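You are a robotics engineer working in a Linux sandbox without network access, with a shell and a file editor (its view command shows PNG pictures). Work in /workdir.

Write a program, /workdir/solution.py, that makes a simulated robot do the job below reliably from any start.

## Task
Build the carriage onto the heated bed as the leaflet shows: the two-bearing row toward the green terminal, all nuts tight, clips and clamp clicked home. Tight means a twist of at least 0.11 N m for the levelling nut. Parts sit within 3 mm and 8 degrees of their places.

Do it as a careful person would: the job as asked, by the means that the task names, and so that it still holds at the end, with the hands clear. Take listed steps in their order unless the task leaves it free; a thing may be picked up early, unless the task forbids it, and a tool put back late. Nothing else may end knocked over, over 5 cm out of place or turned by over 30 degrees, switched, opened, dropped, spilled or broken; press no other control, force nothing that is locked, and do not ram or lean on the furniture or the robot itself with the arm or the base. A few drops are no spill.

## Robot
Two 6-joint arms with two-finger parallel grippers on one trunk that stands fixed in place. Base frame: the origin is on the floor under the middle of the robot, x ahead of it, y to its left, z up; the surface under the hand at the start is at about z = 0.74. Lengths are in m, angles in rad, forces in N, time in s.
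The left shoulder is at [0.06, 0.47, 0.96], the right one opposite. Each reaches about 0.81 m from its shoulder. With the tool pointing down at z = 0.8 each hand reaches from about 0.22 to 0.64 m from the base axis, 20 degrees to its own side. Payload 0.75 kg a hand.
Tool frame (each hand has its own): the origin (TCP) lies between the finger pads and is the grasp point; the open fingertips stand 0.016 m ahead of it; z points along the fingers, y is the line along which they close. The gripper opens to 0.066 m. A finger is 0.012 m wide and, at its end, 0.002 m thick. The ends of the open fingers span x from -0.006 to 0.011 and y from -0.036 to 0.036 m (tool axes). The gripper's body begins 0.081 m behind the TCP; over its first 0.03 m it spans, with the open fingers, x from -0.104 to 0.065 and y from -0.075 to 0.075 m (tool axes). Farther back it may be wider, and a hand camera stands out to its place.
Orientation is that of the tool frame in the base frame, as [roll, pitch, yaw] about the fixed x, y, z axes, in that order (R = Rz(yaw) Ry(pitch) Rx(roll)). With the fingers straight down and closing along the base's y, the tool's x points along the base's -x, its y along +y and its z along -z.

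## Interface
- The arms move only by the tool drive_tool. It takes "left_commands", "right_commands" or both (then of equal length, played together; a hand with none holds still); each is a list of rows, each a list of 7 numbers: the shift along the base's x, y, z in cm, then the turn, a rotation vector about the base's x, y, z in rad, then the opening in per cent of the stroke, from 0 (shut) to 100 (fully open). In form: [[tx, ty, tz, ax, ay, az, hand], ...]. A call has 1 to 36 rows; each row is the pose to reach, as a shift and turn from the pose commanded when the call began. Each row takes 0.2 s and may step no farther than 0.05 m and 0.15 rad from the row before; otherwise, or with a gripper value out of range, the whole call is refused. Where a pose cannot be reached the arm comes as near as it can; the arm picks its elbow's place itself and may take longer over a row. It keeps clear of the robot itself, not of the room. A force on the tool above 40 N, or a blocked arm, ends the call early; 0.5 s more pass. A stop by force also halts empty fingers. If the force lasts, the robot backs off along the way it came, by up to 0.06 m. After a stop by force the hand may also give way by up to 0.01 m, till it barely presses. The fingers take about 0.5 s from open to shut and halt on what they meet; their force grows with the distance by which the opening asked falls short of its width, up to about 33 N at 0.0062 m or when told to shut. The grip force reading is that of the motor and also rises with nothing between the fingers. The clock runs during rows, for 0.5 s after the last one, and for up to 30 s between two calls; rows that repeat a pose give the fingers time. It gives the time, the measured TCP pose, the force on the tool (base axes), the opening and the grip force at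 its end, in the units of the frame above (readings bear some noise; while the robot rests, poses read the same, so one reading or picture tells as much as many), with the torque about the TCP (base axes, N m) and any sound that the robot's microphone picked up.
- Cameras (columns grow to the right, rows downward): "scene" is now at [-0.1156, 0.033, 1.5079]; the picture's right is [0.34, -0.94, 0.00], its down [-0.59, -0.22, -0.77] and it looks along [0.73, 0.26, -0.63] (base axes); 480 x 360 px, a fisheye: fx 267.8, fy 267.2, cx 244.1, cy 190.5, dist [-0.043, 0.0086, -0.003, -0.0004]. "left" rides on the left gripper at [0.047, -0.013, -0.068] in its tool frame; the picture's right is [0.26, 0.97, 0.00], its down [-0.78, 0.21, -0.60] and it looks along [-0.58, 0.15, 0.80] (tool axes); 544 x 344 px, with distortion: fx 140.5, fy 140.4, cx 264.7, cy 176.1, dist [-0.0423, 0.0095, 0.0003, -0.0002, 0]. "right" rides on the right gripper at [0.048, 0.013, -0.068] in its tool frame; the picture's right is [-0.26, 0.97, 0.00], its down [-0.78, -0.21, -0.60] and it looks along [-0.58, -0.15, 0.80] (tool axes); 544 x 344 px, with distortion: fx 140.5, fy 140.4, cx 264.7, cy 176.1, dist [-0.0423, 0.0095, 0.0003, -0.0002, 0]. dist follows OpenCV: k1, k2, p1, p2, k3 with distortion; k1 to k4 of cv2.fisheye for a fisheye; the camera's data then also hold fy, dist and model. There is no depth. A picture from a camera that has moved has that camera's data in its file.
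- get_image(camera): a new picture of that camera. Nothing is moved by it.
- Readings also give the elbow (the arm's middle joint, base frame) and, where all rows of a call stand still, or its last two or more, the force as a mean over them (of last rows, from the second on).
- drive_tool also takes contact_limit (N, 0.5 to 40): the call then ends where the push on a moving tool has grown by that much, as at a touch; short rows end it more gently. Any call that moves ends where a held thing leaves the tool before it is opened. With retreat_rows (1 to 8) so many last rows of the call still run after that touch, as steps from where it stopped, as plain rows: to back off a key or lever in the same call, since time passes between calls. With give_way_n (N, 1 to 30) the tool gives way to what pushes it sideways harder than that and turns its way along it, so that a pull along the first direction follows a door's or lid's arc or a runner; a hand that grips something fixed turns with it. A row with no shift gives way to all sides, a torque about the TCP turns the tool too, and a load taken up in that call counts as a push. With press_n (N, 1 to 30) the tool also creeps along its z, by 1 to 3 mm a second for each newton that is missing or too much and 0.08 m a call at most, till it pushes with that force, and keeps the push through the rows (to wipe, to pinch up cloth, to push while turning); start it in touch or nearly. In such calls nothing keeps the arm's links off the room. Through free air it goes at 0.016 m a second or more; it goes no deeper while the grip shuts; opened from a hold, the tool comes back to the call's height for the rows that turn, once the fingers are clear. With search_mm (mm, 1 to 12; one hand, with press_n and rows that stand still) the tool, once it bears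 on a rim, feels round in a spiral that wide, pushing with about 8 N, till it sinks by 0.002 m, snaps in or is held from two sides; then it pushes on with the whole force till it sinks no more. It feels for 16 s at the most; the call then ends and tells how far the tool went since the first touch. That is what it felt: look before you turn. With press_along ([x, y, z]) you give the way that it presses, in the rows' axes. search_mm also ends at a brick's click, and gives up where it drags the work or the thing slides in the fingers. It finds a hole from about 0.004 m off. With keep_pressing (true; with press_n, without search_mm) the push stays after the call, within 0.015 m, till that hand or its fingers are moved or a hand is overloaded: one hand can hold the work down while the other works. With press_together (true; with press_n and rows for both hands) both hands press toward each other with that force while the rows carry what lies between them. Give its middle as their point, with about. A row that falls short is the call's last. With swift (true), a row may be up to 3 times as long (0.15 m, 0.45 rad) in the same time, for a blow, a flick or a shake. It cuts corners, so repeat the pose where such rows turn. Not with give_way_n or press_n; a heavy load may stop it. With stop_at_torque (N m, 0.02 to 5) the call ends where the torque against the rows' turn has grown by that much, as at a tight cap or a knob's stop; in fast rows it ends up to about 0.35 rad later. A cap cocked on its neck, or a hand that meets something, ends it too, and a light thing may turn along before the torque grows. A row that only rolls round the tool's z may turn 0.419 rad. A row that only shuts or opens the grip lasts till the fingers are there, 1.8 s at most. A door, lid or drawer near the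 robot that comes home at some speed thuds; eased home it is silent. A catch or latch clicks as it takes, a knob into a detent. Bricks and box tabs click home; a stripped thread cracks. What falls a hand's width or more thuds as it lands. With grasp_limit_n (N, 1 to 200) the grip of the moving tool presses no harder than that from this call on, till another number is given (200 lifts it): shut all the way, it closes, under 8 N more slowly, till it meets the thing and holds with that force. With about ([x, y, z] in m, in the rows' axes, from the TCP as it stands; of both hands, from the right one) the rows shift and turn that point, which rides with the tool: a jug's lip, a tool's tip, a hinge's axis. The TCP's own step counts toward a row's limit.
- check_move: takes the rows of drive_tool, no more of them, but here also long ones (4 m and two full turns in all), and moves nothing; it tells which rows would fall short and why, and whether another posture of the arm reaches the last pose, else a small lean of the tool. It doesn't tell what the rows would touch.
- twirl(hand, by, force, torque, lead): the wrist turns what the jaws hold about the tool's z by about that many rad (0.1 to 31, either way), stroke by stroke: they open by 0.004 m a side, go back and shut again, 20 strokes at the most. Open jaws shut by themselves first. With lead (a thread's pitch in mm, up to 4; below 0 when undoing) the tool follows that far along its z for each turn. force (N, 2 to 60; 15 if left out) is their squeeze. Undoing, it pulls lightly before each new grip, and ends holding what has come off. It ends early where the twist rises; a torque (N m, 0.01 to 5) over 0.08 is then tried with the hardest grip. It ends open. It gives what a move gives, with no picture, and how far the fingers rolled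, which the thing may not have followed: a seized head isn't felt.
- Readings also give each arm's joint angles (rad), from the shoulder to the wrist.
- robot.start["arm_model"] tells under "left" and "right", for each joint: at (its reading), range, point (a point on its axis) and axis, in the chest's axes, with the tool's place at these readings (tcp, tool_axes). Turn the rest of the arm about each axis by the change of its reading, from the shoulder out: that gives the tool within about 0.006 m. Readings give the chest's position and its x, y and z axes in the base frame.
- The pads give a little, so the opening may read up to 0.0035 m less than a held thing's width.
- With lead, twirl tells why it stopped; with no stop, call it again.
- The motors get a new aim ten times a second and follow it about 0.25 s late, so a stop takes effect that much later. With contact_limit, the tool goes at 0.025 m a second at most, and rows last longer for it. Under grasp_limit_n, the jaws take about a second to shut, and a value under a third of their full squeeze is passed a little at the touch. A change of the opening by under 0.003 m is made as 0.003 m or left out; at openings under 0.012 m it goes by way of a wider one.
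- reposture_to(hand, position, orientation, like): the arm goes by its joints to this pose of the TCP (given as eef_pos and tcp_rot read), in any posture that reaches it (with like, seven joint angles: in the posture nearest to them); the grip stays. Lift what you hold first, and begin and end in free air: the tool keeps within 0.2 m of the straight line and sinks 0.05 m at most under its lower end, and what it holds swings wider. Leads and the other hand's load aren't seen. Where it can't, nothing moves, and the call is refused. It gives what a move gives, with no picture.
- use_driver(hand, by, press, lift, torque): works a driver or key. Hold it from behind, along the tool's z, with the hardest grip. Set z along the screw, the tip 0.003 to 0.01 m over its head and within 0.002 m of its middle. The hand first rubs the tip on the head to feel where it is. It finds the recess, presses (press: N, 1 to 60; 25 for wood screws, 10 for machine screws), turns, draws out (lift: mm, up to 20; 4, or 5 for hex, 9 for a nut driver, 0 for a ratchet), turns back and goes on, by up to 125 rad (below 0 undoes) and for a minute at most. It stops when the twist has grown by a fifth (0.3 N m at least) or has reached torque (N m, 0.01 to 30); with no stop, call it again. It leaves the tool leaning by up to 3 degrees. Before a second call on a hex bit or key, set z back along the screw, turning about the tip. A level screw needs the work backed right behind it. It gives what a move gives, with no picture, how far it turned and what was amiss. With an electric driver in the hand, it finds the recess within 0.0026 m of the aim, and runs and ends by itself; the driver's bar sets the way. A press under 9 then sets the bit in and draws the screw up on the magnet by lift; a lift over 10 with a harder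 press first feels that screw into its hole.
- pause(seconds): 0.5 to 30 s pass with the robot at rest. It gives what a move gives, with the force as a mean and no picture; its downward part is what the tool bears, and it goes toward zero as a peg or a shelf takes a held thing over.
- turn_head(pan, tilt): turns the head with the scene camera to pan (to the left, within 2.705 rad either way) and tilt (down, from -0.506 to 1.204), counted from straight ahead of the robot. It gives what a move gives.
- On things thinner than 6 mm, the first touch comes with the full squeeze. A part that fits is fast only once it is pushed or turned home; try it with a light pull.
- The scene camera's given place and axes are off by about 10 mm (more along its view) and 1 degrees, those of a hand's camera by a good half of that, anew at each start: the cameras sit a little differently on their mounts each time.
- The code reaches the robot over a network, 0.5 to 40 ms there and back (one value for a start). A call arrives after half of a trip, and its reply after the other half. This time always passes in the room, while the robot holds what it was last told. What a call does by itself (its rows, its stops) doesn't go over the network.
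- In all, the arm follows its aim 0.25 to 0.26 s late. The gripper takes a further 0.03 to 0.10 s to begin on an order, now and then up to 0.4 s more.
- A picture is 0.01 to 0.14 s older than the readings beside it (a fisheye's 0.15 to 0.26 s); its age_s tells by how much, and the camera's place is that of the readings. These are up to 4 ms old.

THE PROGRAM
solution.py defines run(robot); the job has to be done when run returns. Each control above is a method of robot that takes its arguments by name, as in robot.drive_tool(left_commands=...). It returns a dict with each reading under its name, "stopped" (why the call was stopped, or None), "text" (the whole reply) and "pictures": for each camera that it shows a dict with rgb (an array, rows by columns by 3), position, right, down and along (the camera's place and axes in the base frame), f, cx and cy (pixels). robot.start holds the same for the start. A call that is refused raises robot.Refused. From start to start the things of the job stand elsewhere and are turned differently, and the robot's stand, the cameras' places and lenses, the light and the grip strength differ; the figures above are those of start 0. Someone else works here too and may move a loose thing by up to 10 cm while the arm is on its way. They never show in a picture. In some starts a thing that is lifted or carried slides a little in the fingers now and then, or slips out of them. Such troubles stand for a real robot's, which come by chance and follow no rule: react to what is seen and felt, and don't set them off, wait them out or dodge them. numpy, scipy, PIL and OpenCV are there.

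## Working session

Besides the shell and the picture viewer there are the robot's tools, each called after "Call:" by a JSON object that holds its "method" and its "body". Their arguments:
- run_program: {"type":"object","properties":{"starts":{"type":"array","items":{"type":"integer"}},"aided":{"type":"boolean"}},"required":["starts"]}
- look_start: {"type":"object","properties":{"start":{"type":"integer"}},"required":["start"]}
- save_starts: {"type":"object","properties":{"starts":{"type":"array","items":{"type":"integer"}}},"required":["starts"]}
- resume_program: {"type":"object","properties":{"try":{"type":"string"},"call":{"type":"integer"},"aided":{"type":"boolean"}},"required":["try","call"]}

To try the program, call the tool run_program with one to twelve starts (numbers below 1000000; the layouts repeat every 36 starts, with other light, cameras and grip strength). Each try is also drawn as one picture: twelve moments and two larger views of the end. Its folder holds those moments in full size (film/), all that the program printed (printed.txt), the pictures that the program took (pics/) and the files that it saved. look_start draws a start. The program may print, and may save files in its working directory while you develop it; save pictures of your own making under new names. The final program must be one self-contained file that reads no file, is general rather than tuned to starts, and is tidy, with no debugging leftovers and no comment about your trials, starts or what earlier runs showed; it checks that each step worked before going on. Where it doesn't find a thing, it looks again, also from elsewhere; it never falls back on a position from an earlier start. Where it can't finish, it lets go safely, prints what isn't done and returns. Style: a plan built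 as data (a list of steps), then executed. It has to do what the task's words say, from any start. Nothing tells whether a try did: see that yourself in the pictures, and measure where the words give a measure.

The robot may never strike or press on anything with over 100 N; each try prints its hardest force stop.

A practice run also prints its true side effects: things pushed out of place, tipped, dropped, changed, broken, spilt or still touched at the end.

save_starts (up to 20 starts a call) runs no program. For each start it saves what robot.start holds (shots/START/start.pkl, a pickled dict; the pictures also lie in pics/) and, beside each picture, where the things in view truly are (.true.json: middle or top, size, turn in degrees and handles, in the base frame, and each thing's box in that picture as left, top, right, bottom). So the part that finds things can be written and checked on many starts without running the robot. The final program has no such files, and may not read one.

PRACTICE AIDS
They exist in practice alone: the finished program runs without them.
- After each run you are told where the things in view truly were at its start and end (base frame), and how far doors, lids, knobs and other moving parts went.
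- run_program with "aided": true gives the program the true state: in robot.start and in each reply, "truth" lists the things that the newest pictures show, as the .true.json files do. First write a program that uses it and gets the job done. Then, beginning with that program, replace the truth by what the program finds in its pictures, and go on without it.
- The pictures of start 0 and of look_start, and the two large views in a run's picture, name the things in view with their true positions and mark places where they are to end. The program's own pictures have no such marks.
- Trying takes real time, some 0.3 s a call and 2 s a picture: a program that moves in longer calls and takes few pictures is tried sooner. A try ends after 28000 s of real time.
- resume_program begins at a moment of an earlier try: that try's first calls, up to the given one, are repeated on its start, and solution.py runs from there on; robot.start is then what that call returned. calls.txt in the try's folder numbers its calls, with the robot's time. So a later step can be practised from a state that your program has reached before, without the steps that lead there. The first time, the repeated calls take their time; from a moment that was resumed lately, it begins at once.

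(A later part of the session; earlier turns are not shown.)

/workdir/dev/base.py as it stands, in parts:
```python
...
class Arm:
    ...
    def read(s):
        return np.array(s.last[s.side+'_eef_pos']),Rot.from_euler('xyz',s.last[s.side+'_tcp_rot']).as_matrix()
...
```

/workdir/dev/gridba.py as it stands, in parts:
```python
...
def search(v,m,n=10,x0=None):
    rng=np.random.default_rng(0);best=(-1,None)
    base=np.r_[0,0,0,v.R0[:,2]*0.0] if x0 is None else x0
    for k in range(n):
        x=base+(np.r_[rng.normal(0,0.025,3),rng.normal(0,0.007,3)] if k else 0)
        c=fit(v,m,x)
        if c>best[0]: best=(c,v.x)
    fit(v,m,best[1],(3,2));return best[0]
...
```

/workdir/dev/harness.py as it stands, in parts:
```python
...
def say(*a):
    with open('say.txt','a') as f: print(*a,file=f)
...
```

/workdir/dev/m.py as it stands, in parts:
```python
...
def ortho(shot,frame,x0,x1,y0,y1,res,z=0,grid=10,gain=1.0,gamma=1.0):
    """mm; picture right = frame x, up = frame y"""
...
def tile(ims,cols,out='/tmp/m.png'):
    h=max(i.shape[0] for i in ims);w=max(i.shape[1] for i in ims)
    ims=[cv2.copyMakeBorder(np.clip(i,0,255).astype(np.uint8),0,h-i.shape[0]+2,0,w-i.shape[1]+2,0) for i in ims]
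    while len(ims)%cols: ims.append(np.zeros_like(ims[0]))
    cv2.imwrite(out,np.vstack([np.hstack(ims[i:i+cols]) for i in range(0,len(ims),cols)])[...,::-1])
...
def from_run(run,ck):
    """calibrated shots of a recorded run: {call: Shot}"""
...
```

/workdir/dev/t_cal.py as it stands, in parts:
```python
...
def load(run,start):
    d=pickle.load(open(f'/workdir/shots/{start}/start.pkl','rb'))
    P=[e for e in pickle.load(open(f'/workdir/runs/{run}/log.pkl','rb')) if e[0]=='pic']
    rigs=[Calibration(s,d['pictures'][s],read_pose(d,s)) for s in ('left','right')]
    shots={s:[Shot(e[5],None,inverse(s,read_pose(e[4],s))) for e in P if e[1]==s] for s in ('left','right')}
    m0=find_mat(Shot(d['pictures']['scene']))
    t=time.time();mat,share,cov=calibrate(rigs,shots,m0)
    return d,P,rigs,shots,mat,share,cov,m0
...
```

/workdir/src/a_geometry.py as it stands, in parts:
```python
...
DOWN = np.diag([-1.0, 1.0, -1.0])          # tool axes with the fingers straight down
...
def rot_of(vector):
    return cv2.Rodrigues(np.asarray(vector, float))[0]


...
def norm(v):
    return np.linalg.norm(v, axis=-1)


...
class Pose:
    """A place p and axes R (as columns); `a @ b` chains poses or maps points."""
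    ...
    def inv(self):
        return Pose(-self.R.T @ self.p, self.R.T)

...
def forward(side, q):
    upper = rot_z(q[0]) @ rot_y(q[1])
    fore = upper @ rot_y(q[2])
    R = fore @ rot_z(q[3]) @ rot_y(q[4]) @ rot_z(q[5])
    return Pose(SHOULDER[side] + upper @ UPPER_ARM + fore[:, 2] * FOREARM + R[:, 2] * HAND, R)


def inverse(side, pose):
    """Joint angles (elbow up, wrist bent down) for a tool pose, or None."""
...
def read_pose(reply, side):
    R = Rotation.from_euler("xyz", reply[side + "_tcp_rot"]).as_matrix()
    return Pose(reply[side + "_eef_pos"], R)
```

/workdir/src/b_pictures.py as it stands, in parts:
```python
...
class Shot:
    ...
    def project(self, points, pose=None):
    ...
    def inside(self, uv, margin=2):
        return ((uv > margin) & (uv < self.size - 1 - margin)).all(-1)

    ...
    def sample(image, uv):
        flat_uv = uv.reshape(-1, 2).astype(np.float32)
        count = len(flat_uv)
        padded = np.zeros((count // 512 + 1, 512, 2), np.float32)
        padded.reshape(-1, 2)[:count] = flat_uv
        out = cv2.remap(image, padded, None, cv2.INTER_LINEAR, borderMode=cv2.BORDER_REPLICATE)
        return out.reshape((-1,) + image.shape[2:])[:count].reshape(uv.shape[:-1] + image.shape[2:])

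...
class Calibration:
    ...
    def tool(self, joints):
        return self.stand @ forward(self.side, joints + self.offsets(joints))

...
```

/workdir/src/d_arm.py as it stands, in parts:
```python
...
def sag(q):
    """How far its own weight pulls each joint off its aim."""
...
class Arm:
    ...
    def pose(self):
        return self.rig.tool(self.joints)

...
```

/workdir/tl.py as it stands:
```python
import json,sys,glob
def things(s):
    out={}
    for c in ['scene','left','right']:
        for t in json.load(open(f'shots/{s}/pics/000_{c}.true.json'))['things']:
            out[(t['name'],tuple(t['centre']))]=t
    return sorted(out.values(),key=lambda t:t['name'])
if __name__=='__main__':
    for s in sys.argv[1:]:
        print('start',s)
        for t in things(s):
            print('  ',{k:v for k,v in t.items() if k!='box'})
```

```bash
cd /workdir; grep -h "^mat" runs/014*/say.txt; grep -v "^L\|view" runs/014_start0/say.txt | sed 's/  */ /g; s/at \[[^]]*\]//; s/lag.*//' ; python3 - <<'EOF'
import glob,re,numpy as np
for tag in ('move','fix','down'):
    M=[[float(v) for v in re.search(r'miss \[([^]]*)\]',l).group(1).split()] for f in glob.glob('/workdir/runs/014*/say.txt') for l in open(f) if ' '+tag+' ' in l]
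    M=np.array(M);r=np.hypot(M[:,0],M[:,1]);print(tag,len(M),np.percentile(r,[50,90,100]).round(2),np.percentile(M[:,2],[0,10,50,90,100]))
EOF
```

```text
mat [ 0.292 -0.246  0.74 ] [ 0.302  -0.2475  0.74  ] 0.006629863110494757 0.9752367079388201
mat [ 0.2687 -0.138   0.74  ] [ 0.2942 -0.1537  0.74  ] -0.004243928170973279 0.9780821917808219
mat [ 0.298 -0.298  0.74 ] [ 0.2916 -0.3014  0.74  ] 0.003936599460287685 0.9774881516587678
mat [ 0.368 -0.178  0.74 ] [ 0.3404 -0.203   0.74  ] -0.0050549197858228 0.9905956112852664
mat [ 0.2593 -0.3353  0.74  ] [ 0.2462 -0.3501  0.74  ] 0.003576050632511507 0.9367176634214186
mat [ 0.2797 -0.2288  0.74  ] [ 0.2888 -0.2484  0.74  ] -0.00525327320025153 0.9839160839160839
m [ 0.302 -0.2475 0.74 ] 0.006629863110494757 0.9752367079388201
[70] move l  miss [-1.5 1.2 -0.4] [0.1 0.1 0.2] 
[71] fix l  miss [ 0.2 -1.5 1. ] [ 0.1 -0. -0.3] 
[72] fix l  miss [ 2.5 -1.5 1.6] [-0.4 -0.3 -0.3] 
[73] fix l  miss [0.6 0.5 0.7] [-0.4 -0.5 -0.3] 
[74] fix l  miss [ 0.1 0.4 -0.2] [-0.5 -0.5 -0.3] 
[75] down l  miss [-0.8 0.7 -1.4] [-0.4 -0.5 -0.3] 
[76] down l  miss [-0.8 0.5 -0. ] [ 0.1 -0. -0.3] 
[77] down l  miss [ 0.3 -0.4 0.7] [-0.4 -0.4 -0.3] 
[78] down l  miss [ 0.7 -0.7 1.6] [-0.5 -0.6 -0.3] 
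[80] move l  miss [-1.4 -0.6 0.4] [ 0. -0. 0.1] 
[81] fix l  miss [ 2.5 -0.3 2.3] [-0.2 -0.7 0.2] 
[82] fix l  miss [ 0.4 1.1 -0.3] [-0.2 -0.6 0.2] 
[83] fix l  miss [-0.6 0.7 -0.1] [-0.2 -0.6 0.2] 
[84] fix l  miss [-0. 0.1 -0.1] [-0.3 -0.8 0.2] 
[85] down l  miss [-1.2 0.5 -1.8] [-0.3 -0.7 0.2] 
[86] down l  miss [-2.1 0.8 -1.6] [0.1 0.1 0.3] 
[87] down l  miss [ 0. -0.2 0.7] [ 0. -0. 0.2] 
[88] down l  miss [ 1.3 -0.6 1.6] [-0.2 -0.6 0.2] 
[90] move l  miss [1.3 0.5 1. ] [-0. 0. 0.5] 
[91] fix l  miss [ 1.1 -0.7 0.8] [-0.5 -0.4 0.3] 
[92] fix l  miss [-0.7 0.8 0.6] [-0.6 -0.4 0.2] 
[93] fix l  miss [-0.7 0.6 -0.3] [-0.7 -0.5 0.2] 
[94] fix l  miss [-0.4 0.2 -0.2] [-0.9 -0.7 0.2] 
[95] down l  miss [-1.7 2. -4.3] [-0.2 -0. 0.3] 
[96] down l  miss [ 0.3 -0. -0.7] [-0. 0. 0.4] 
[97] down l  miss [ 1.6 -1.2 2.7] [-0.5 -0.5 0.3] 
[98] down l  miss [ 0.5 -0. 1.6] [-0.5 -0.5 0.3] 
[100] move l  miss [-1.6 0.7 -1.4] [0.3 0.2 0.2] 
[101] fix l  miss [ 0.9 -2.4 2. ] [-0.3 -0.4 -0.4] 
[102] fix l  miss [-0.2 -0.7 -0.4] [-0.3 -0.4 -0.5] 
[103] fix l  miss [ 0. 0. -0.3] [-0.2 -0.3 -0.5] 
[104] down l  miss [-0.4 0.7 -0.7] [-0.3 -0.4 -0.4] 
[105] down l  miss [-1.1 1.5 -2.3] [-0.1 -0.2 -0.5] 
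[106] down l  miss [ 0.6 -0.3 0.5] [-0.3 -0.4 -0.5] 
[107] down l  miss [ 1. -0.3 1.4] [-0.1 -0.2 -0.4] 
[109] move l  miss [-2.2 -0.3 0.8] [0.1 0.2 0.1] 
[110] fix l  miss [ 1. -0.3 1.9] [-0.1 0.2 -0.2] 
[111] fix l  miss [ 1.3 -1.1 2.2] [-0.6 -0.3 -0.3] 
[112] fix l  miss [ 0.5 -0.1 0.5] [-0.7 -0.3 -0.3] 
[113] fix l  miss [ 0.2 0.7 -0.9] [-1. -0.5 -0.4] 
[114] down l  miss [ 0.4 1.5 -2.4] [-0.7 -0.4 0.1] 
[115] down l  miss [-2.3 1.9 -3.1] [0. 0.3 0.2] 
[116] down l  miss [ 0.2 -0.4 -0.2] [0. 0.2 0.2] 
[117] down l  miss [ 0.1 -0.6 1.3] [-0.1 0.2 0. ] 
time drive_tool 87 159.3
time get_image 30 48.7
time turn_head 1 2.2
move 30 [1.42 2.26 3.08] [-2.3  -1.46  0.6   1.96  3.4 ]
fix 107 [0.94 2.34 2.97] [-2.5 -1.1  0.   2.   2.8]
down 120 [0.9  2.24 3.42] [-4.7  -2.6   0.1   1.81  4.5 ]
```

```bash
cd /workdir/dev && python3 -c "
from m import *
S,rigs,mat,log=from_run('014_start7','ck_cal.pkl')
ns=[n for n in S if n>58];R={n:r for n,name,kw,r,t in log}
ims=[]
for n,Q,rng in zip(ns,[np.array([[1,0,0],[0,0,1],[0,-1,0]]),np.array([[0,0,-1],[1,0,0],[0,-1,0]]),np.array([[0,0,-1],[1,0,0],[0,-1,0]])],[(-120,100),(-90,90),(-90,90)]):
    T=rigs['left'].tool(inverse('left',read_pose(R[n-1],'left')))
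    ims.append(ortho(S[n],T@Pose(R=Q),rng[0],rng[1],-30,150,0.36,0,gamma=0.6));print(T.inv()@S[n].pose.p)
tile(ims,3)
"
```

```text
[ 0.0119 -0.2655 -0.0577]
[-0.2657 -0.0164 -0.0556]
[-0.2644 -0.0152 -0.0538]
```

View /tmp/m.png

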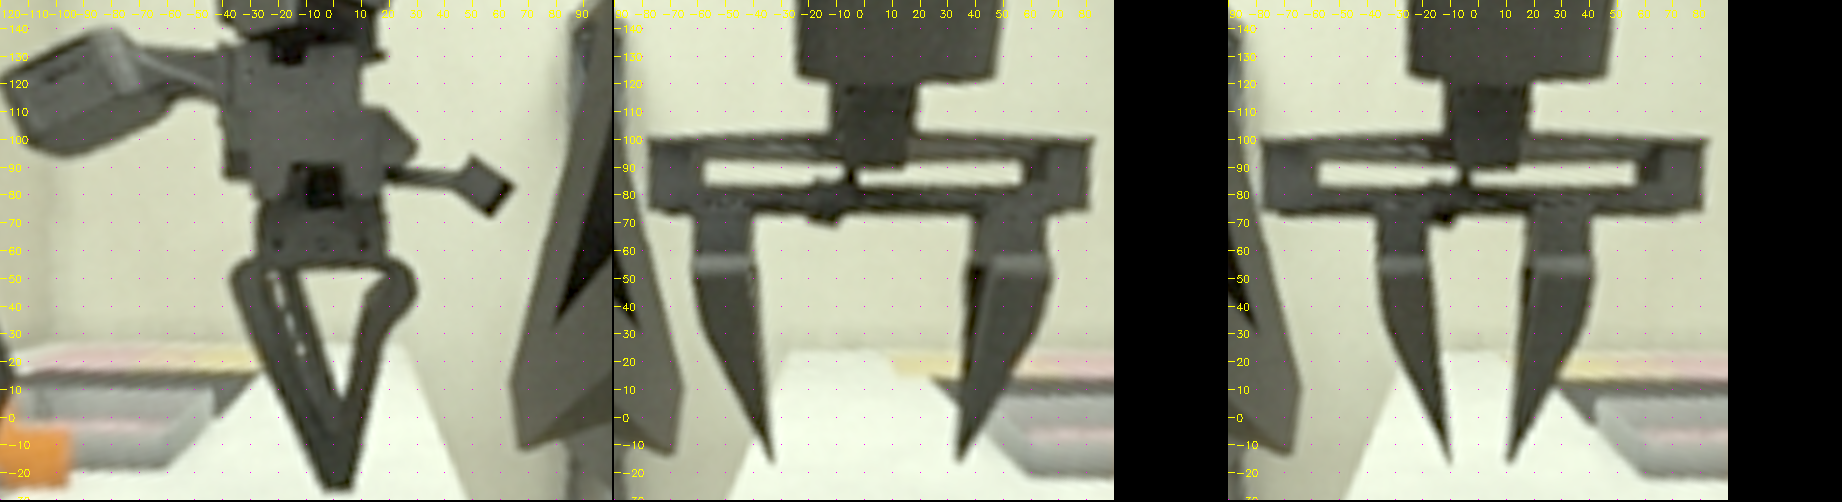

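```bash
cd /workdir/dev && cat > t_s.py <<'EOF'
from m import *
exec(open('/workdir/src/d_arm.py').read())
def series(run,side='left'):
    start,log=pickle.load(open(f'/workdir/runs/{run}/rec.pkl','rb'))
    q=inverse(side,read_pose(start,side));cmd=Pose(forward(side,q-sag(q)).p,DOWN);out=[]
    for n,name,kw,r,t in log:
        if name=='drive_tool' and side+'_commands' in kw:
            row=np.array(kw[side+'_commands'][-1]);cmd=Pose(cmd.p+row[:3]/100,rot_of(row[3:6])@cmd.R)
            a=inverse(side,cmd);q=inverse(side,read_pose(r,side))
            out.append((n,len(kw[side+'_commands']),a,q,a+sag(q)-q))
    return out
if __name__=='__main__':
    o=series('014_start0')
    for (n0,k0,a0,q0,p0),(n,k,a,q,p) in zip(o,o[1:]):
        if 69<n<108: print(n,k,'daim',((a-a0)*1000).round(0)[[0,1,2,4]],'moved',((q-q0)*1000).round(0)[[0,1,2,4]],'play',(p*1000).round(0))
    D=[]
    for s in (0,1,7,10,13,20):
        o=series(f'014_start{s}')
        D+=[(p0,a-a0,q-q0) for (n0,k0,a0,q0,p0),(n,k,a,q,p) in zip(o,o[1:]) if k==1 and n>69]
    D=np.array(D)*1000
    ims=[]
    for j in (0,1,2,4):
        im=np.full((400,400,3),255,np.uint8);sc=6
        for g in range(-30,31,10): cv2.line(im,(200+g*sc,0),(200+g*sc,400),(220,220,220));cv2.line(im,(0,200+g*sc),(400,200+g*sc),(220,220,220))
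        for p,d,m in D[:,:,j]: cv2.circle(im,(int(200+(p+d)*sc),int(200-m*sc)),2,(255,0,0) if d>0 else (0,0,255),-1)
        ims.append(im)
    tile(ims,4)
EOF
python3 t_s.py | sed 's/  */ /g'
```

```text
70 20 daim [ 168. 116. 30. -122.] moved [ 163. 93. 18. -114.] play [ 5. 10. 15. -2. -6. -9.]
71 1 daim [-11. -1. -0. 1.] moved [ 1. 0. 5. -3.] play [ -7. 8. 10. -1. -2. -12.]
72 1 daim [ -2. 5. -17. 12.] moved [-4. 1. -0. 8.] play [-5. 12. -8. -3. 3. -9.]
73 1 daim [ 8. 6. -17. 11.] moved [ 0. 7. -17. 11.] play [ 3. 11. -8. -1. 3. -2.]
74 1 daim [ 2. -1. -3. 5.] moved [ 0. 1. -4. 6.] play [ 4. 10. -7. -2. 2. -1.]
75 1 daim [ 1. 10. -0. -10.] moved [ 1. 6. -1. -7.] play [ 4. 14. -7. -1. -0. -2.]
76 1 daim [ -0. 1. 29. -29.] moved [ 1. 2. 16. -29.] play [ 3. 12. 6. -1. -1. -2.]
77 1 daim [ -2. 10. -11. 1.] moved [-1. 9. 1. -1.] play [ 2. 12. -6. -3. 1. -2.]
78 1 daim [-4. 8. -1. -7.] moved [ 0. 9. 1. -7.] play [-2. 11. -9. -2. 1. -7.]
79 2 daim [ -2. -109. -36. 112.] moved [ -1. -82. -38. 110.] play [ -3. -17. -6. -1. 4. 1.]
80 14 daim [ 369. 44. 110. -120.] moved [ 363. 17. 92. -111.] play [ 2. 10. 12. -2. -5. 1.]
81 1 daim [-14. 4. -20. 15.] moved [-7. 5. -1. 9.] play [-5. 9. -6. -1. 1. -9.]
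82 1 daim [ 8. 4. -15. 11.] moved [ -1. 2. -14. 11.] play [ 4. 11. -7. -1. 1. -0.]
83 1 daim [ 2. 0. 0. -1.] moved [ 2. 3. -4. 1.] play [ 5. 9. -3. -1. -1. 1.]
84 1 daim [ 1. -4. -2. 6.] moved [ 1. -0. 0. 3.] play [ 5. 5. -5. -1. 1. 1.]
85 1 daim [ 0. 12. -2. -11.] moved [-0. 6. -2. -7.] play [ 5. 11. -5. -2. -3. 1.]
86 1 daim [ -3. 2. 27. -29.] moved [ 0. 1. 14. -30.] play [ 2. 12. 8. -2. -1. -1.]
87 1 daim [ -0. 3. 16. -19.] moved [ 1. 6. 14. -17.] play [ 2. 10. 11. -1. -4. 0.]
88 1 daim [ -5. 11. -15. 4.] moved [-1. 11. -1. 0.] play [-3. 10. -4. -3. 0. -4.]
89 2 daim [ 0. -107. -45. 120.] moved [ 0. -84. -42. 117.] play [ -3. -15. -6. -1. 3. -8.]
90 11 daim [-405. 236. -161. -546.] moved [-404. 211. -169. -542.] play [ -4. 14. 2. 7. 1. -16.]
91 1 daim [ 1. 10. -36. 26.] moved [ -0. 9. -23. 26.] play [ -3. 15. -11. 3. 1. -9.]
92 1 daim [ 0. 3. -9. 6.] moved [ -1. 7. -15. 8.] play [-2. 10. -5. -1. -1. -6.]
93 1 daim [ 0. -3. -6. 8.] moved [ 0. -1. -3. 7.] play [-3. 8. -7. -0. 1. -6.]
94 1 daim [ 1. -3. -2. 6.] moved [ 0. 0. -2. 5.] play [-2. 5. -8. -0. 1. -6.]
95 1 daim [ 2. 5. 26. -30.] moved [ -0. -0. 6. -23.] play [ 0. 10. 11. -1. -6. -4.]
96 1 daim [ 2. 3. 25. -29.] moved [ 1. 2. 25. -29.] play [ 1. 11. 12. 2. -6. -6.]
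97 1 daim [ -3. 13. -17. 4.] moved [-0. 12. 0. -0.] play [-2. 13. -6. 2. -2. -7.]
98 1 daim [ -0. 9. -10. 1.] moved [-0. 10. -9. -1.] play [-1. 12. -6. 2. -0. -7.]
99 2 daim [ -1. -109. -24. 100.] moved [ -0. -81. -23. 99.] play [ -3. -18. -7. 3. 1. -4.]
100 10 daim [ 10. 277. -437. 689.] moved [ 3. 250. -457. 691.] play [ 4. 13. 13. -1. -3. -11.]
101 1 daim [ -9. 10. -26. 15.] moved [-0. 10. -9. 13.] play [-5. 13. -4. -1. -1. -9.]
102 1 daim [ -2. 7. -20. 13.] moved [ -1. 9. -25. 16.] play [-6. 11. 1. -1. -4. -8.]
103 1 daim [-1. -1. 3. -2.] moved [-1. -0. 1. -3.] play [-6. 10. 3. -0. -3. -8.]
104 1 daim [ 0. 11. -11. -1.] moved [-1. 11. -9. 0.] play [-5. 11. 1. -1. -4. -9.]
105 1 daim [ 0. -5. 22. -17.] moved [ 0. 3. 2. -10.] play [ -5. 2. 21. -0. -11. -7.]
106 1 daim [ 0. -3. 21. -18.] moved [ 0. -1. 25. -19.] play [-5. 0. 16. -1. -9. -7.]
107 1 daim [ 1. 4. 16. -20.] moved [ -0. -1. 19. -23.] play [-4. 6. 13. -0. -6. -6.]
```

View /tmp/m.png

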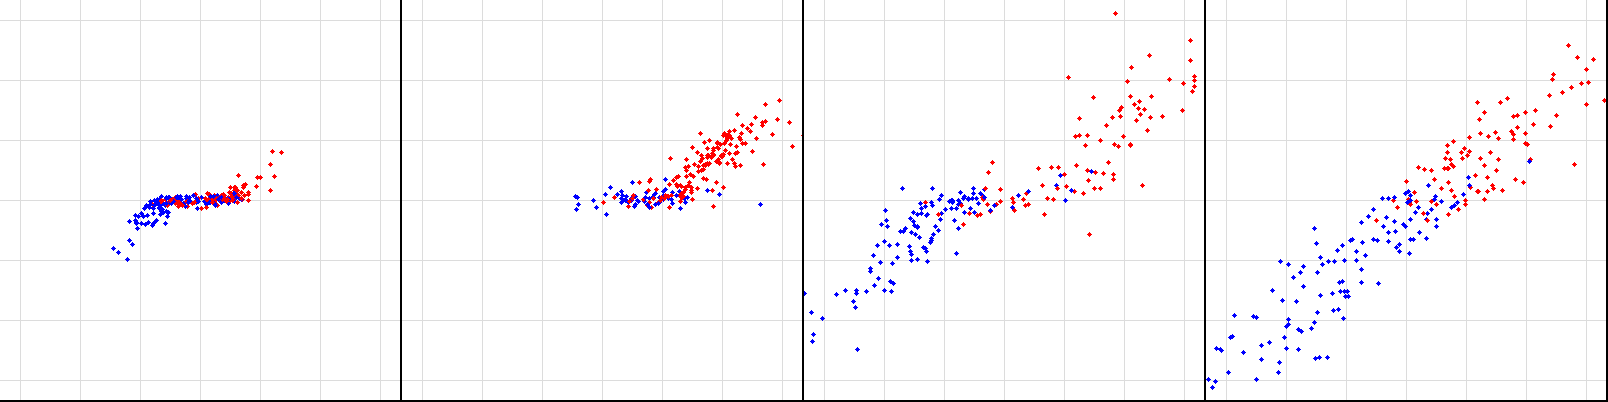

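```bash
cd /workdir/dev && cat > t_c.py <<'EOF'
from m import *
sys.path.insert(0,'/workdir');os.chdir('/workdir')
from tl import things
for st in (0,1,7,10,13,20):
    S,rigs,mat,log=from_run(f'014_start{st}','ck_cal.pkl')
    T=things(st)
    for side in('left','right'):
        sh=[s for n,s in S.items() if s.side==side and n<58]
        G=np.array([s.rgb.mean((0,1))/s.raw.mean((0,1)) for s in sh]);out=f'{st} {side[0]} gain {np.median(G,0).round(2)} g-range {G[:,1].min():.2f}-{G[:,1].max():.2f} ratio sd {np.std(G[:,0]/G[:,1]):.3f}'
        for name,test in (('spacer',lambda r,g,b:r>1.7*g),('nut',lambda r,g,b:r>1.7*g),('clip',lambda r,g,b:r<0.4*g)):
            C=[]
            for t in T:
                if name in t['name']:
                    for s in sh:
                        if norm(s.pose.p-t['centre'])<0.25:
                            uv=s.project(np.array(t['centre'])+np.random.uniform(-1,1,(200,3))*[0.012,0.012,0.005]);c=s.sample(s.rgb,uv[s.inside(uv)]);C+=list(c[test(*c.T)&(c.max(1)>40)])
            if len(C)>20: out+=f' {name} {np.median(C,0).round(0)}'
        print(out)
EOF
python3 t_c.py | sed 's/  */ /g'
cat > t_m.py <<'EOF'
from m import *
def mosaic(shots,z,step=0.002):
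    x,y=np.meshgrid(np.arange(0.80,0.2,-step),np.arange(0.5,-0.5,-step),indexing='ij');P=np.dstack([x,y,0*x+z]);C=[]
    for s in shots:
        uv=s.project(P);c=s.sample(s.rgb,uv);d=norm(P-s.pose.p);loc=s.tool.inv()@P-s.tool.inv()@s.pose.p
        ok=s.inside(uv)&(d<0.27)&(loc[...,2]>-1.1*loc[...,0]-0.0)&(((P-s.pose.p)@s.pose.R)[...,2]>0.3*d)
        c[~ok]=np.nan;C.append(c)
    return np.nan_to_num(np.nanmedian(C,0))
import warnings;warnings.simplefilter('ignore')
ims=[]
for st in (0,1,7,10,13,20):
    S,rigs,mat,log=from_run(f'014_start{st}','ck_cal.pkl')
    ims.append(mosaic([s for n,s in S.items() if n<58],0.748))
tile(ims,3)
EOF
python3 t_m.py
```

```text
0 l gain [0.92 1.05 1.04] g-range 0.97-1.22 ratio sd 0.006 spacer [150. 80. 41.] clip [ 28. 114. 88.]
0 r gain [1.01 1.09 1.15] g-range 0.99-1.19 ratio sd 0.003 spacer [136. 67. 29.] nut [208. 87. 68.] clip [ 35. 116. 86.]
1 l gain [1.09 1.15 1.1 ] g-range 1.10-1.34 ratio sd 0.003 spacer [160. 85. 45.] nut [210. 74. 54.] clip [17. 88. 66.]
1 r gain [1.03 1.07 1.01] g-range 0.92-1.34 ratio sd 0.010 spacer [196. 108. 59.] nut [205. 70. 51.] clip [ 32. 118. 95.]
7 l gain [1.1 1.18 1.19] g-range 1.04-1.30 ratio sd 0.008 spacer [166. 89. 45.] nut [225. 105. 78.] clip [ 31. 121. 94.]
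7 r gain [1.02 1.09 1.09] g-range 1.05-1.23 ratio sd 0.005 spacer [130. 62. 26.] nut [209. 82. 64.] clip [ 38. 133. 105.]
10 l gain [0.89 0.99 1.01] g-range 0.89-1.06 ratio sd 0.011 spacer [116. 57. 25.] clip [ 43. 143. 116.]
10 r gain [0.81 0.87 0.87] g-range 0.80-0.95 ratio sd 0.005 spacer [151. 82. 42.] nut [192. 73. 54.] clip [ 28. 106. 82.]
13 l gain [0.83 1.02 1.07] g-range 0.95-1.11 ratio sd 0.004 spacer [133. 68. 31.] clip [ 40. 131. 104.]
13 r gain [0.92 1.02 1.01] g-range 0.91-1.12 ratio sd 0.003 spacer [151. 81. 42.] nut [194. 78. 59.] clip [ 39. 133. 107.]
20 l gain [1.01 1.12 1.14] g-range 0.97-1.20 ratio sd 0.009 spacer [130. 67. 31.] clip [20. 99. 75.]
20 r gain [1.13 1.25 1.3 ] g-range 1.17-1.45 ratio sd 0.004 spacer [162. 86. 44.] nut [195. 71. 51.] clip [ 25. 108. 84.]
```

View /tmp/m.png

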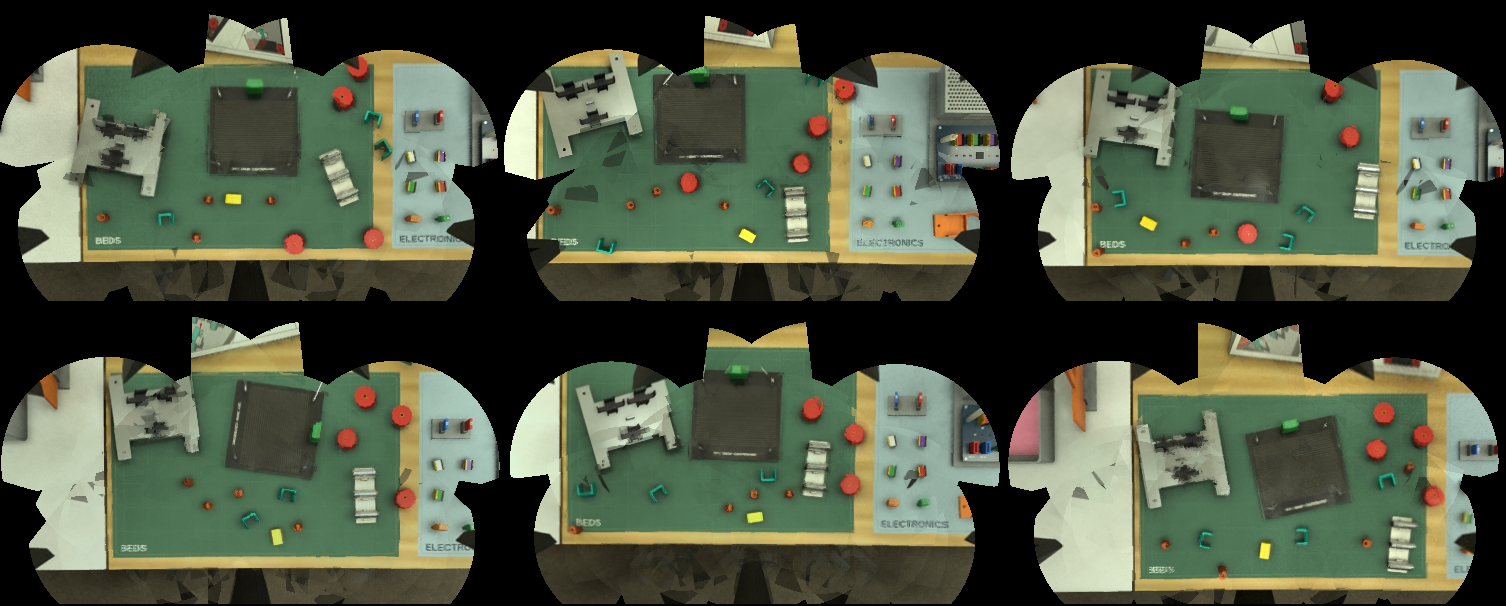

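```bash
cd /workdir && ls -la . src dev runs && cat src/a_geometry.py && cat build.py
```

```text
.:
total 72
drwxr-xr-x  8 agent agent  4096 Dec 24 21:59 .
drwxr-xr-x 22 root  root   4096 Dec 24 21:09 ..
-rw-r--r--  1 agent agent   507 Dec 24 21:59 build.py
drwxr-xr-x  2 agent agent  4096 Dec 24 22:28 dev
-rw-r--r--  1 agent agent  1520 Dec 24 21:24 lay.py
drwxr-xr-x  2 agent agent  4096 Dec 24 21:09 pics
drwxr-xr-x 21 agent agent  4096 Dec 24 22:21 runs
drwxr-xr-x 38 agent agent  4096 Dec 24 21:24 shots
-rw-r--r--  1 agent agent 27426 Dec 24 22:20 solution.py
drwxr-xr-x  2 agent agent  4096 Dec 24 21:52 src
drwxr-xr-x  3 agent agent  4096 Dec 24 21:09 start0
-rw-r--r--  1 agent agent   440 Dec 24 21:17 tl.py

dev:
total 160
drwxr-xr-x 2 agent agent  4096 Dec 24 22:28 .
drwxr-xr-x 8 agent agent  4096 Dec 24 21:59 ..
-rw-r--r-- 1 agent agent  2878 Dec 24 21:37 ba005.pkl
-rw-r--r-- 1 agent agent  3636 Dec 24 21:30 base.py
-rw-r--r-- 1 agent agent   452 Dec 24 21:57 cache.py
-rw-r--r-- 1 agent agent   975 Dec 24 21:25 cam.py
-rw-r--r-- 1 agent agent  1330 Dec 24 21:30 e1.py
-rw-r--r-- 1 agent agent   961 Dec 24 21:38 e2.py
-rw-r--r-- 1 agent agent   655 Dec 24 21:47 e3.py
-rw-r--r-- 1 agent agent  1942 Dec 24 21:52 e4.py
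-rw-r--r-- 1 agent agent   875 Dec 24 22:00 e5.py
-rw-r--r-- 1 agent agent   931 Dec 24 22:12 e6.py
-rw-r--r-- 1 agent agent  2086 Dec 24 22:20 e7.py
-rw-r--r-- 1 agent agent   320 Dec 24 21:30 fake.py
-rw-r--r-- 1 agent agent  4507 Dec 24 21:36 gridba.py
-rw-r--r-- 1 agent agent  2064 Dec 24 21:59 harness.py
-rw-r--r-- 1 agent agent  2489 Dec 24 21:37 kfit.py
-rw-r--r-- 1 agent agent  1579 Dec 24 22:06 lay2.py
-rw-r--r-- 1 agent agent  3845 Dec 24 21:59 m.py
-rw-r--r-- 1 agent agent   848 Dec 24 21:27 mont.py
-rw-r--r-- 1 agent agent   873 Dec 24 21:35 ortho.py
-rw-r--r-- 1 agent agent 33404 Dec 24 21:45 poses.pkl
-rw-r--r-- 1 agent agent  1059 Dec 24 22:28 t_c.py
-rw-r--r-- 1 agent agent  1546 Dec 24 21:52 t_cal.py
-rw-r--r-- 1 agent agent   808 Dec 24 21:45 t_k2.py
-rw-r--r-- 1 agent agent  2310 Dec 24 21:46 t_k3.py
-rw-r--r-- 1 agent agent   690 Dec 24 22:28 t_m.py
-rw-r--r-- 1 agent agent  1934 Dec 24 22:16 t_q.py
-rw-r--r-- 1 agent agent  1236 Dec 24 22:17 t_q2.py
-rw-r--r-- 1 agent agent  1409 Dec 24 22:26 t_s.py
-rw-r--r-- 1 agent agent  2485 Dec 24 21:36 vis.py

runs:
total 84
drwxr-xr-x 21 agent agent 4096 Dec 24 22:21 .
drwxr-xr-x  8 agent agent 4096 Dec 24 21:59 ..
drwxr-xr-x  3 agent agent 4096 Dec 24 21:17 002_start1
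drwxr-xr-x  4 agent agent 4096 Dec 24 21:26 004_start0
drwxr-xr-x  4 agent agent 4096 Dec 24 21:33 005_start0
drwxr-xr-x  4 agent agent 4096 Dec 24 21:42 006_start11
drwxr-xr-x  4 agent agent 4096 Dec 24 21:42 006_start7
drwxr-xr-x  4 agent agent 4096 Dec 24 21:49 007_start7
drwxr-xr-x  4 agent agent 4096 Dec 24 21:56 008_start7
drwxr-xr-x  4 agent agent 4096 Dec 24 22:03 009_start7
drwxr-xr-x  4 agent agent 4096 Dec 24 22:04 010_start7
drwxr-xr-x  4 agent agent 4096 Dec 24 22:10 011_start0
drwxr-xr-x  4 agent agent 4096 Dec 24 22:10 011_start7
drwxr-xr-x  3 agent agent 4096 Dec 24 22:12 012_start0
drwxr-xr-x  3 agent agent 4096 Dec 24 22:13 013_start7
drwxr-xr-x  4 agent agent 4096 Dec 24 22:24 014_start0
drwxr-xr-x  4 agent agent 4096 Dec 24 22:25 014_start1
drwxr-xr-x  4 agent agent 4096 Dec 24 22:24 014_start10
drwxr-xr-x  4 agent agent 4096 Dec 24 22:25 014_start13
drwxr-xr-x  4 agent agent 4096 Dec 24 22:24 014_start20
drwxr-xr-x  4 agent agent 4096 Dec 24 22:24 014_start7

src:
total 32
drwxr-xr-x 2 agent agent  4096 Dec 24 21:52 .
drwxr-xr-x 8 agent agent  4096 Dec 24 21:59 ..
-rw-r--r-- 1 agent agent  3894 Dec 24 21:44 a_geometry.py
-rw-r--r-- 1 agent agent 12096 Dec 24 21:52 b_pictures.py
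-rw-r--r-- 1 agent agent  7270 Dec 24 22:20 d_arm.py
import cv2
import numpy as np
from scipy.ndimage import gaussian_filter1d
from scipy.optimize import least_squares
from scipy.spatial.transform import Rotation

# ---------------------------------------------------------------- geometry

TABLE = 0.74
UP = np.array([0.0, 0.0, 1.0])
DOWN = np.diag([-1.0, 1.0, -1.0])          # tool axes with the fingers straight down


def rot_z(a):
    c, s = np.cos(a), np.sin(a)
    return np.array([[c, -s, 0], [s, c, 0], [0, 0, 1.0]])


def rot_y(a):
    c, s = np.cos(a), np.sin(a)
    return np.array([[c, 0, s], [0, 1.0, 0], [-s, 0, c]])


def rot_of(vector):
    return cv2.Rodrigues(np.asarray(vector, float))[0]


def vector_of(R):
    return Rotation.from_matrix(R).as_rotvec()


def wrap(a, period=2 * np.pi):
    return (a + period / 2) % period - period / 2


def norm(v):
    return np.linalg.norm(v, axis=-1)


def heading(a):
    return np.array([np.cos(a), np.sin(a), 0.0])


class Pose:
    """A place p and axes R (as columns); `a @ b` chains poses or maps points."""

    def __init__(self, p=(0, 0, 0), R=None):
        self.p = np.array(p, float)
        self.R = np.eye(3) if R is None else np.array(R, float)

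    def __matmul__(self, other):
        if isinstance(other, Pose):
            return Pose(self.p + self.R @ other.p, self.R @ other.R)
        return np.asarray(other, float) @ self.R.T + self.p

    def inv(self):
        return Pose(-self.R.T @ self.p, self.R.T)

    def shifted(self, d):
        return Pose(self.p + d, self.R)

    def raised(self, h):
        return Pose(self.p + h * UP, self.R)

    def turned(self, vector, about=None):
        Q = rot_of(vector)
        about = self.p if about is None else np.asarray(about, float)
        return Pose(about + Q @ (self.p - about), Q @ self.R)

    def toward(self, other, share):
        turn = rot_of(share * vector_of(other.R @ self.R.T))
        return Pose(self.p + share * (other.p - self.p), turn @ self.R)

    @property
    def yaw(self):
        return np.arctan2(self.R[1, 0], self.R[0, 0])


def flat(x, y, yaw=0.0, z=TABLE):
    return Pose((x, y, z), rot_z(yaw))


def tool_pose(p, yaw, lean=0.0, toward=None):
    """Fingers down at p, the camera looking along yaw, the tips leaning toward a heading."""
    toward = yaw if toward is None else toward
    return Pose(p, rot_of(lean * heading(toward - np.pi / 2)) @ rot_z(yaw) @ DOWN)


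# ---------------------------------------------------------------- arm kinematics

SHOULDER = {"left": np.array([0.06, 0.47, 0.96]), "right": np.array([0.06, -0.47, 0.96])}
UPPER_ARM, FOREARM, HAND = np.array([0.0595, 0.0, 0.3]), 0.3, 0.1998
JOINT_LOW = np.array([-3.05, -1.81, 0.40, -3.05, -1.83, -3.05])
JOINT_HIGH = np.array([3.05, 1.22, 3.10, 3.05, 2.19, 3.05])


def forward(side, q):
    upper = rot_z(q[0]) @ rot_y(q[1])
    fore = upper @ rot_y(q[2])
    R = fore @ rot_z(q[3]) @ rot_y(q[4]) @ rot_z(q[5])
    return Pose(SHOULDER[side] + upper @ UPPER_ARM + fore[:, 2] * FOREARM + R[:, 2] * HAND, R)


def inverse(side, pose):
    """Joint angles (elbow up, wrist bent down) for a tool pose, or None."""
    w = pose.p - pose.R[:, 2] * HAND - SHOULDER[side]
    upper, crank = norm(UPPER_ARM), np.arctan2(UPPER_ARM[0], UPPER_ARM[2])
    c = (w @ w - upper ** 2 - FOREARM ** 2) / (2 * upper * FOREARM)
    if abs(c) > 1:
        return None
    bend = np.arccos(c)
    waist = np.arctan2(w[1], w[0])
    lift = (np.arctan2(norm(w[:2]), w[2]) - crank
            - np.arctan2(FOREARM * np.sin(bend), upper + FOREARM * c))
    M = (rot_z(waist) @ rot_y(lift + bend + crank)).T @ pose.R
    return np.array([waist, lift, bend + crank, np.arctan2(M[1, 2], M[0, 2]),
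                     np.arccos(np.clip(M[2, 2], -1, 1)), np.arctan2(M[2, 1], -M[2, 0])])


def read_pose(reply, side):
    R = Rotation.from_euler("xyz", reply[side + "_tcp_rot"]).as_matrix()
    return Pose(reply[side + "_eef_pos"], R)


import sys,glob,base64
# build.py [experiment.py [checkpoint.pkl]]
parts=[open(f).read().strip('\n') for f in sorted(glob.glob('/workdir/src/*.py'))]
if len(sys.argv)>1:
    parts.append(open('/workdir/dev/harness.py').read())
    parts.append('CK=%r'%(base64.b64encode(open(sys.argv[2],'rb').read()) if len(sys.argv)>2 else None))
    parts.append(open(sys.argv[1]).read())
open('/workdir/solution.py','w').write('\n\n\n'.join(parts)+'\n')
compile(open('/workdir/solution.py').read(),'solution.py','exec')
```

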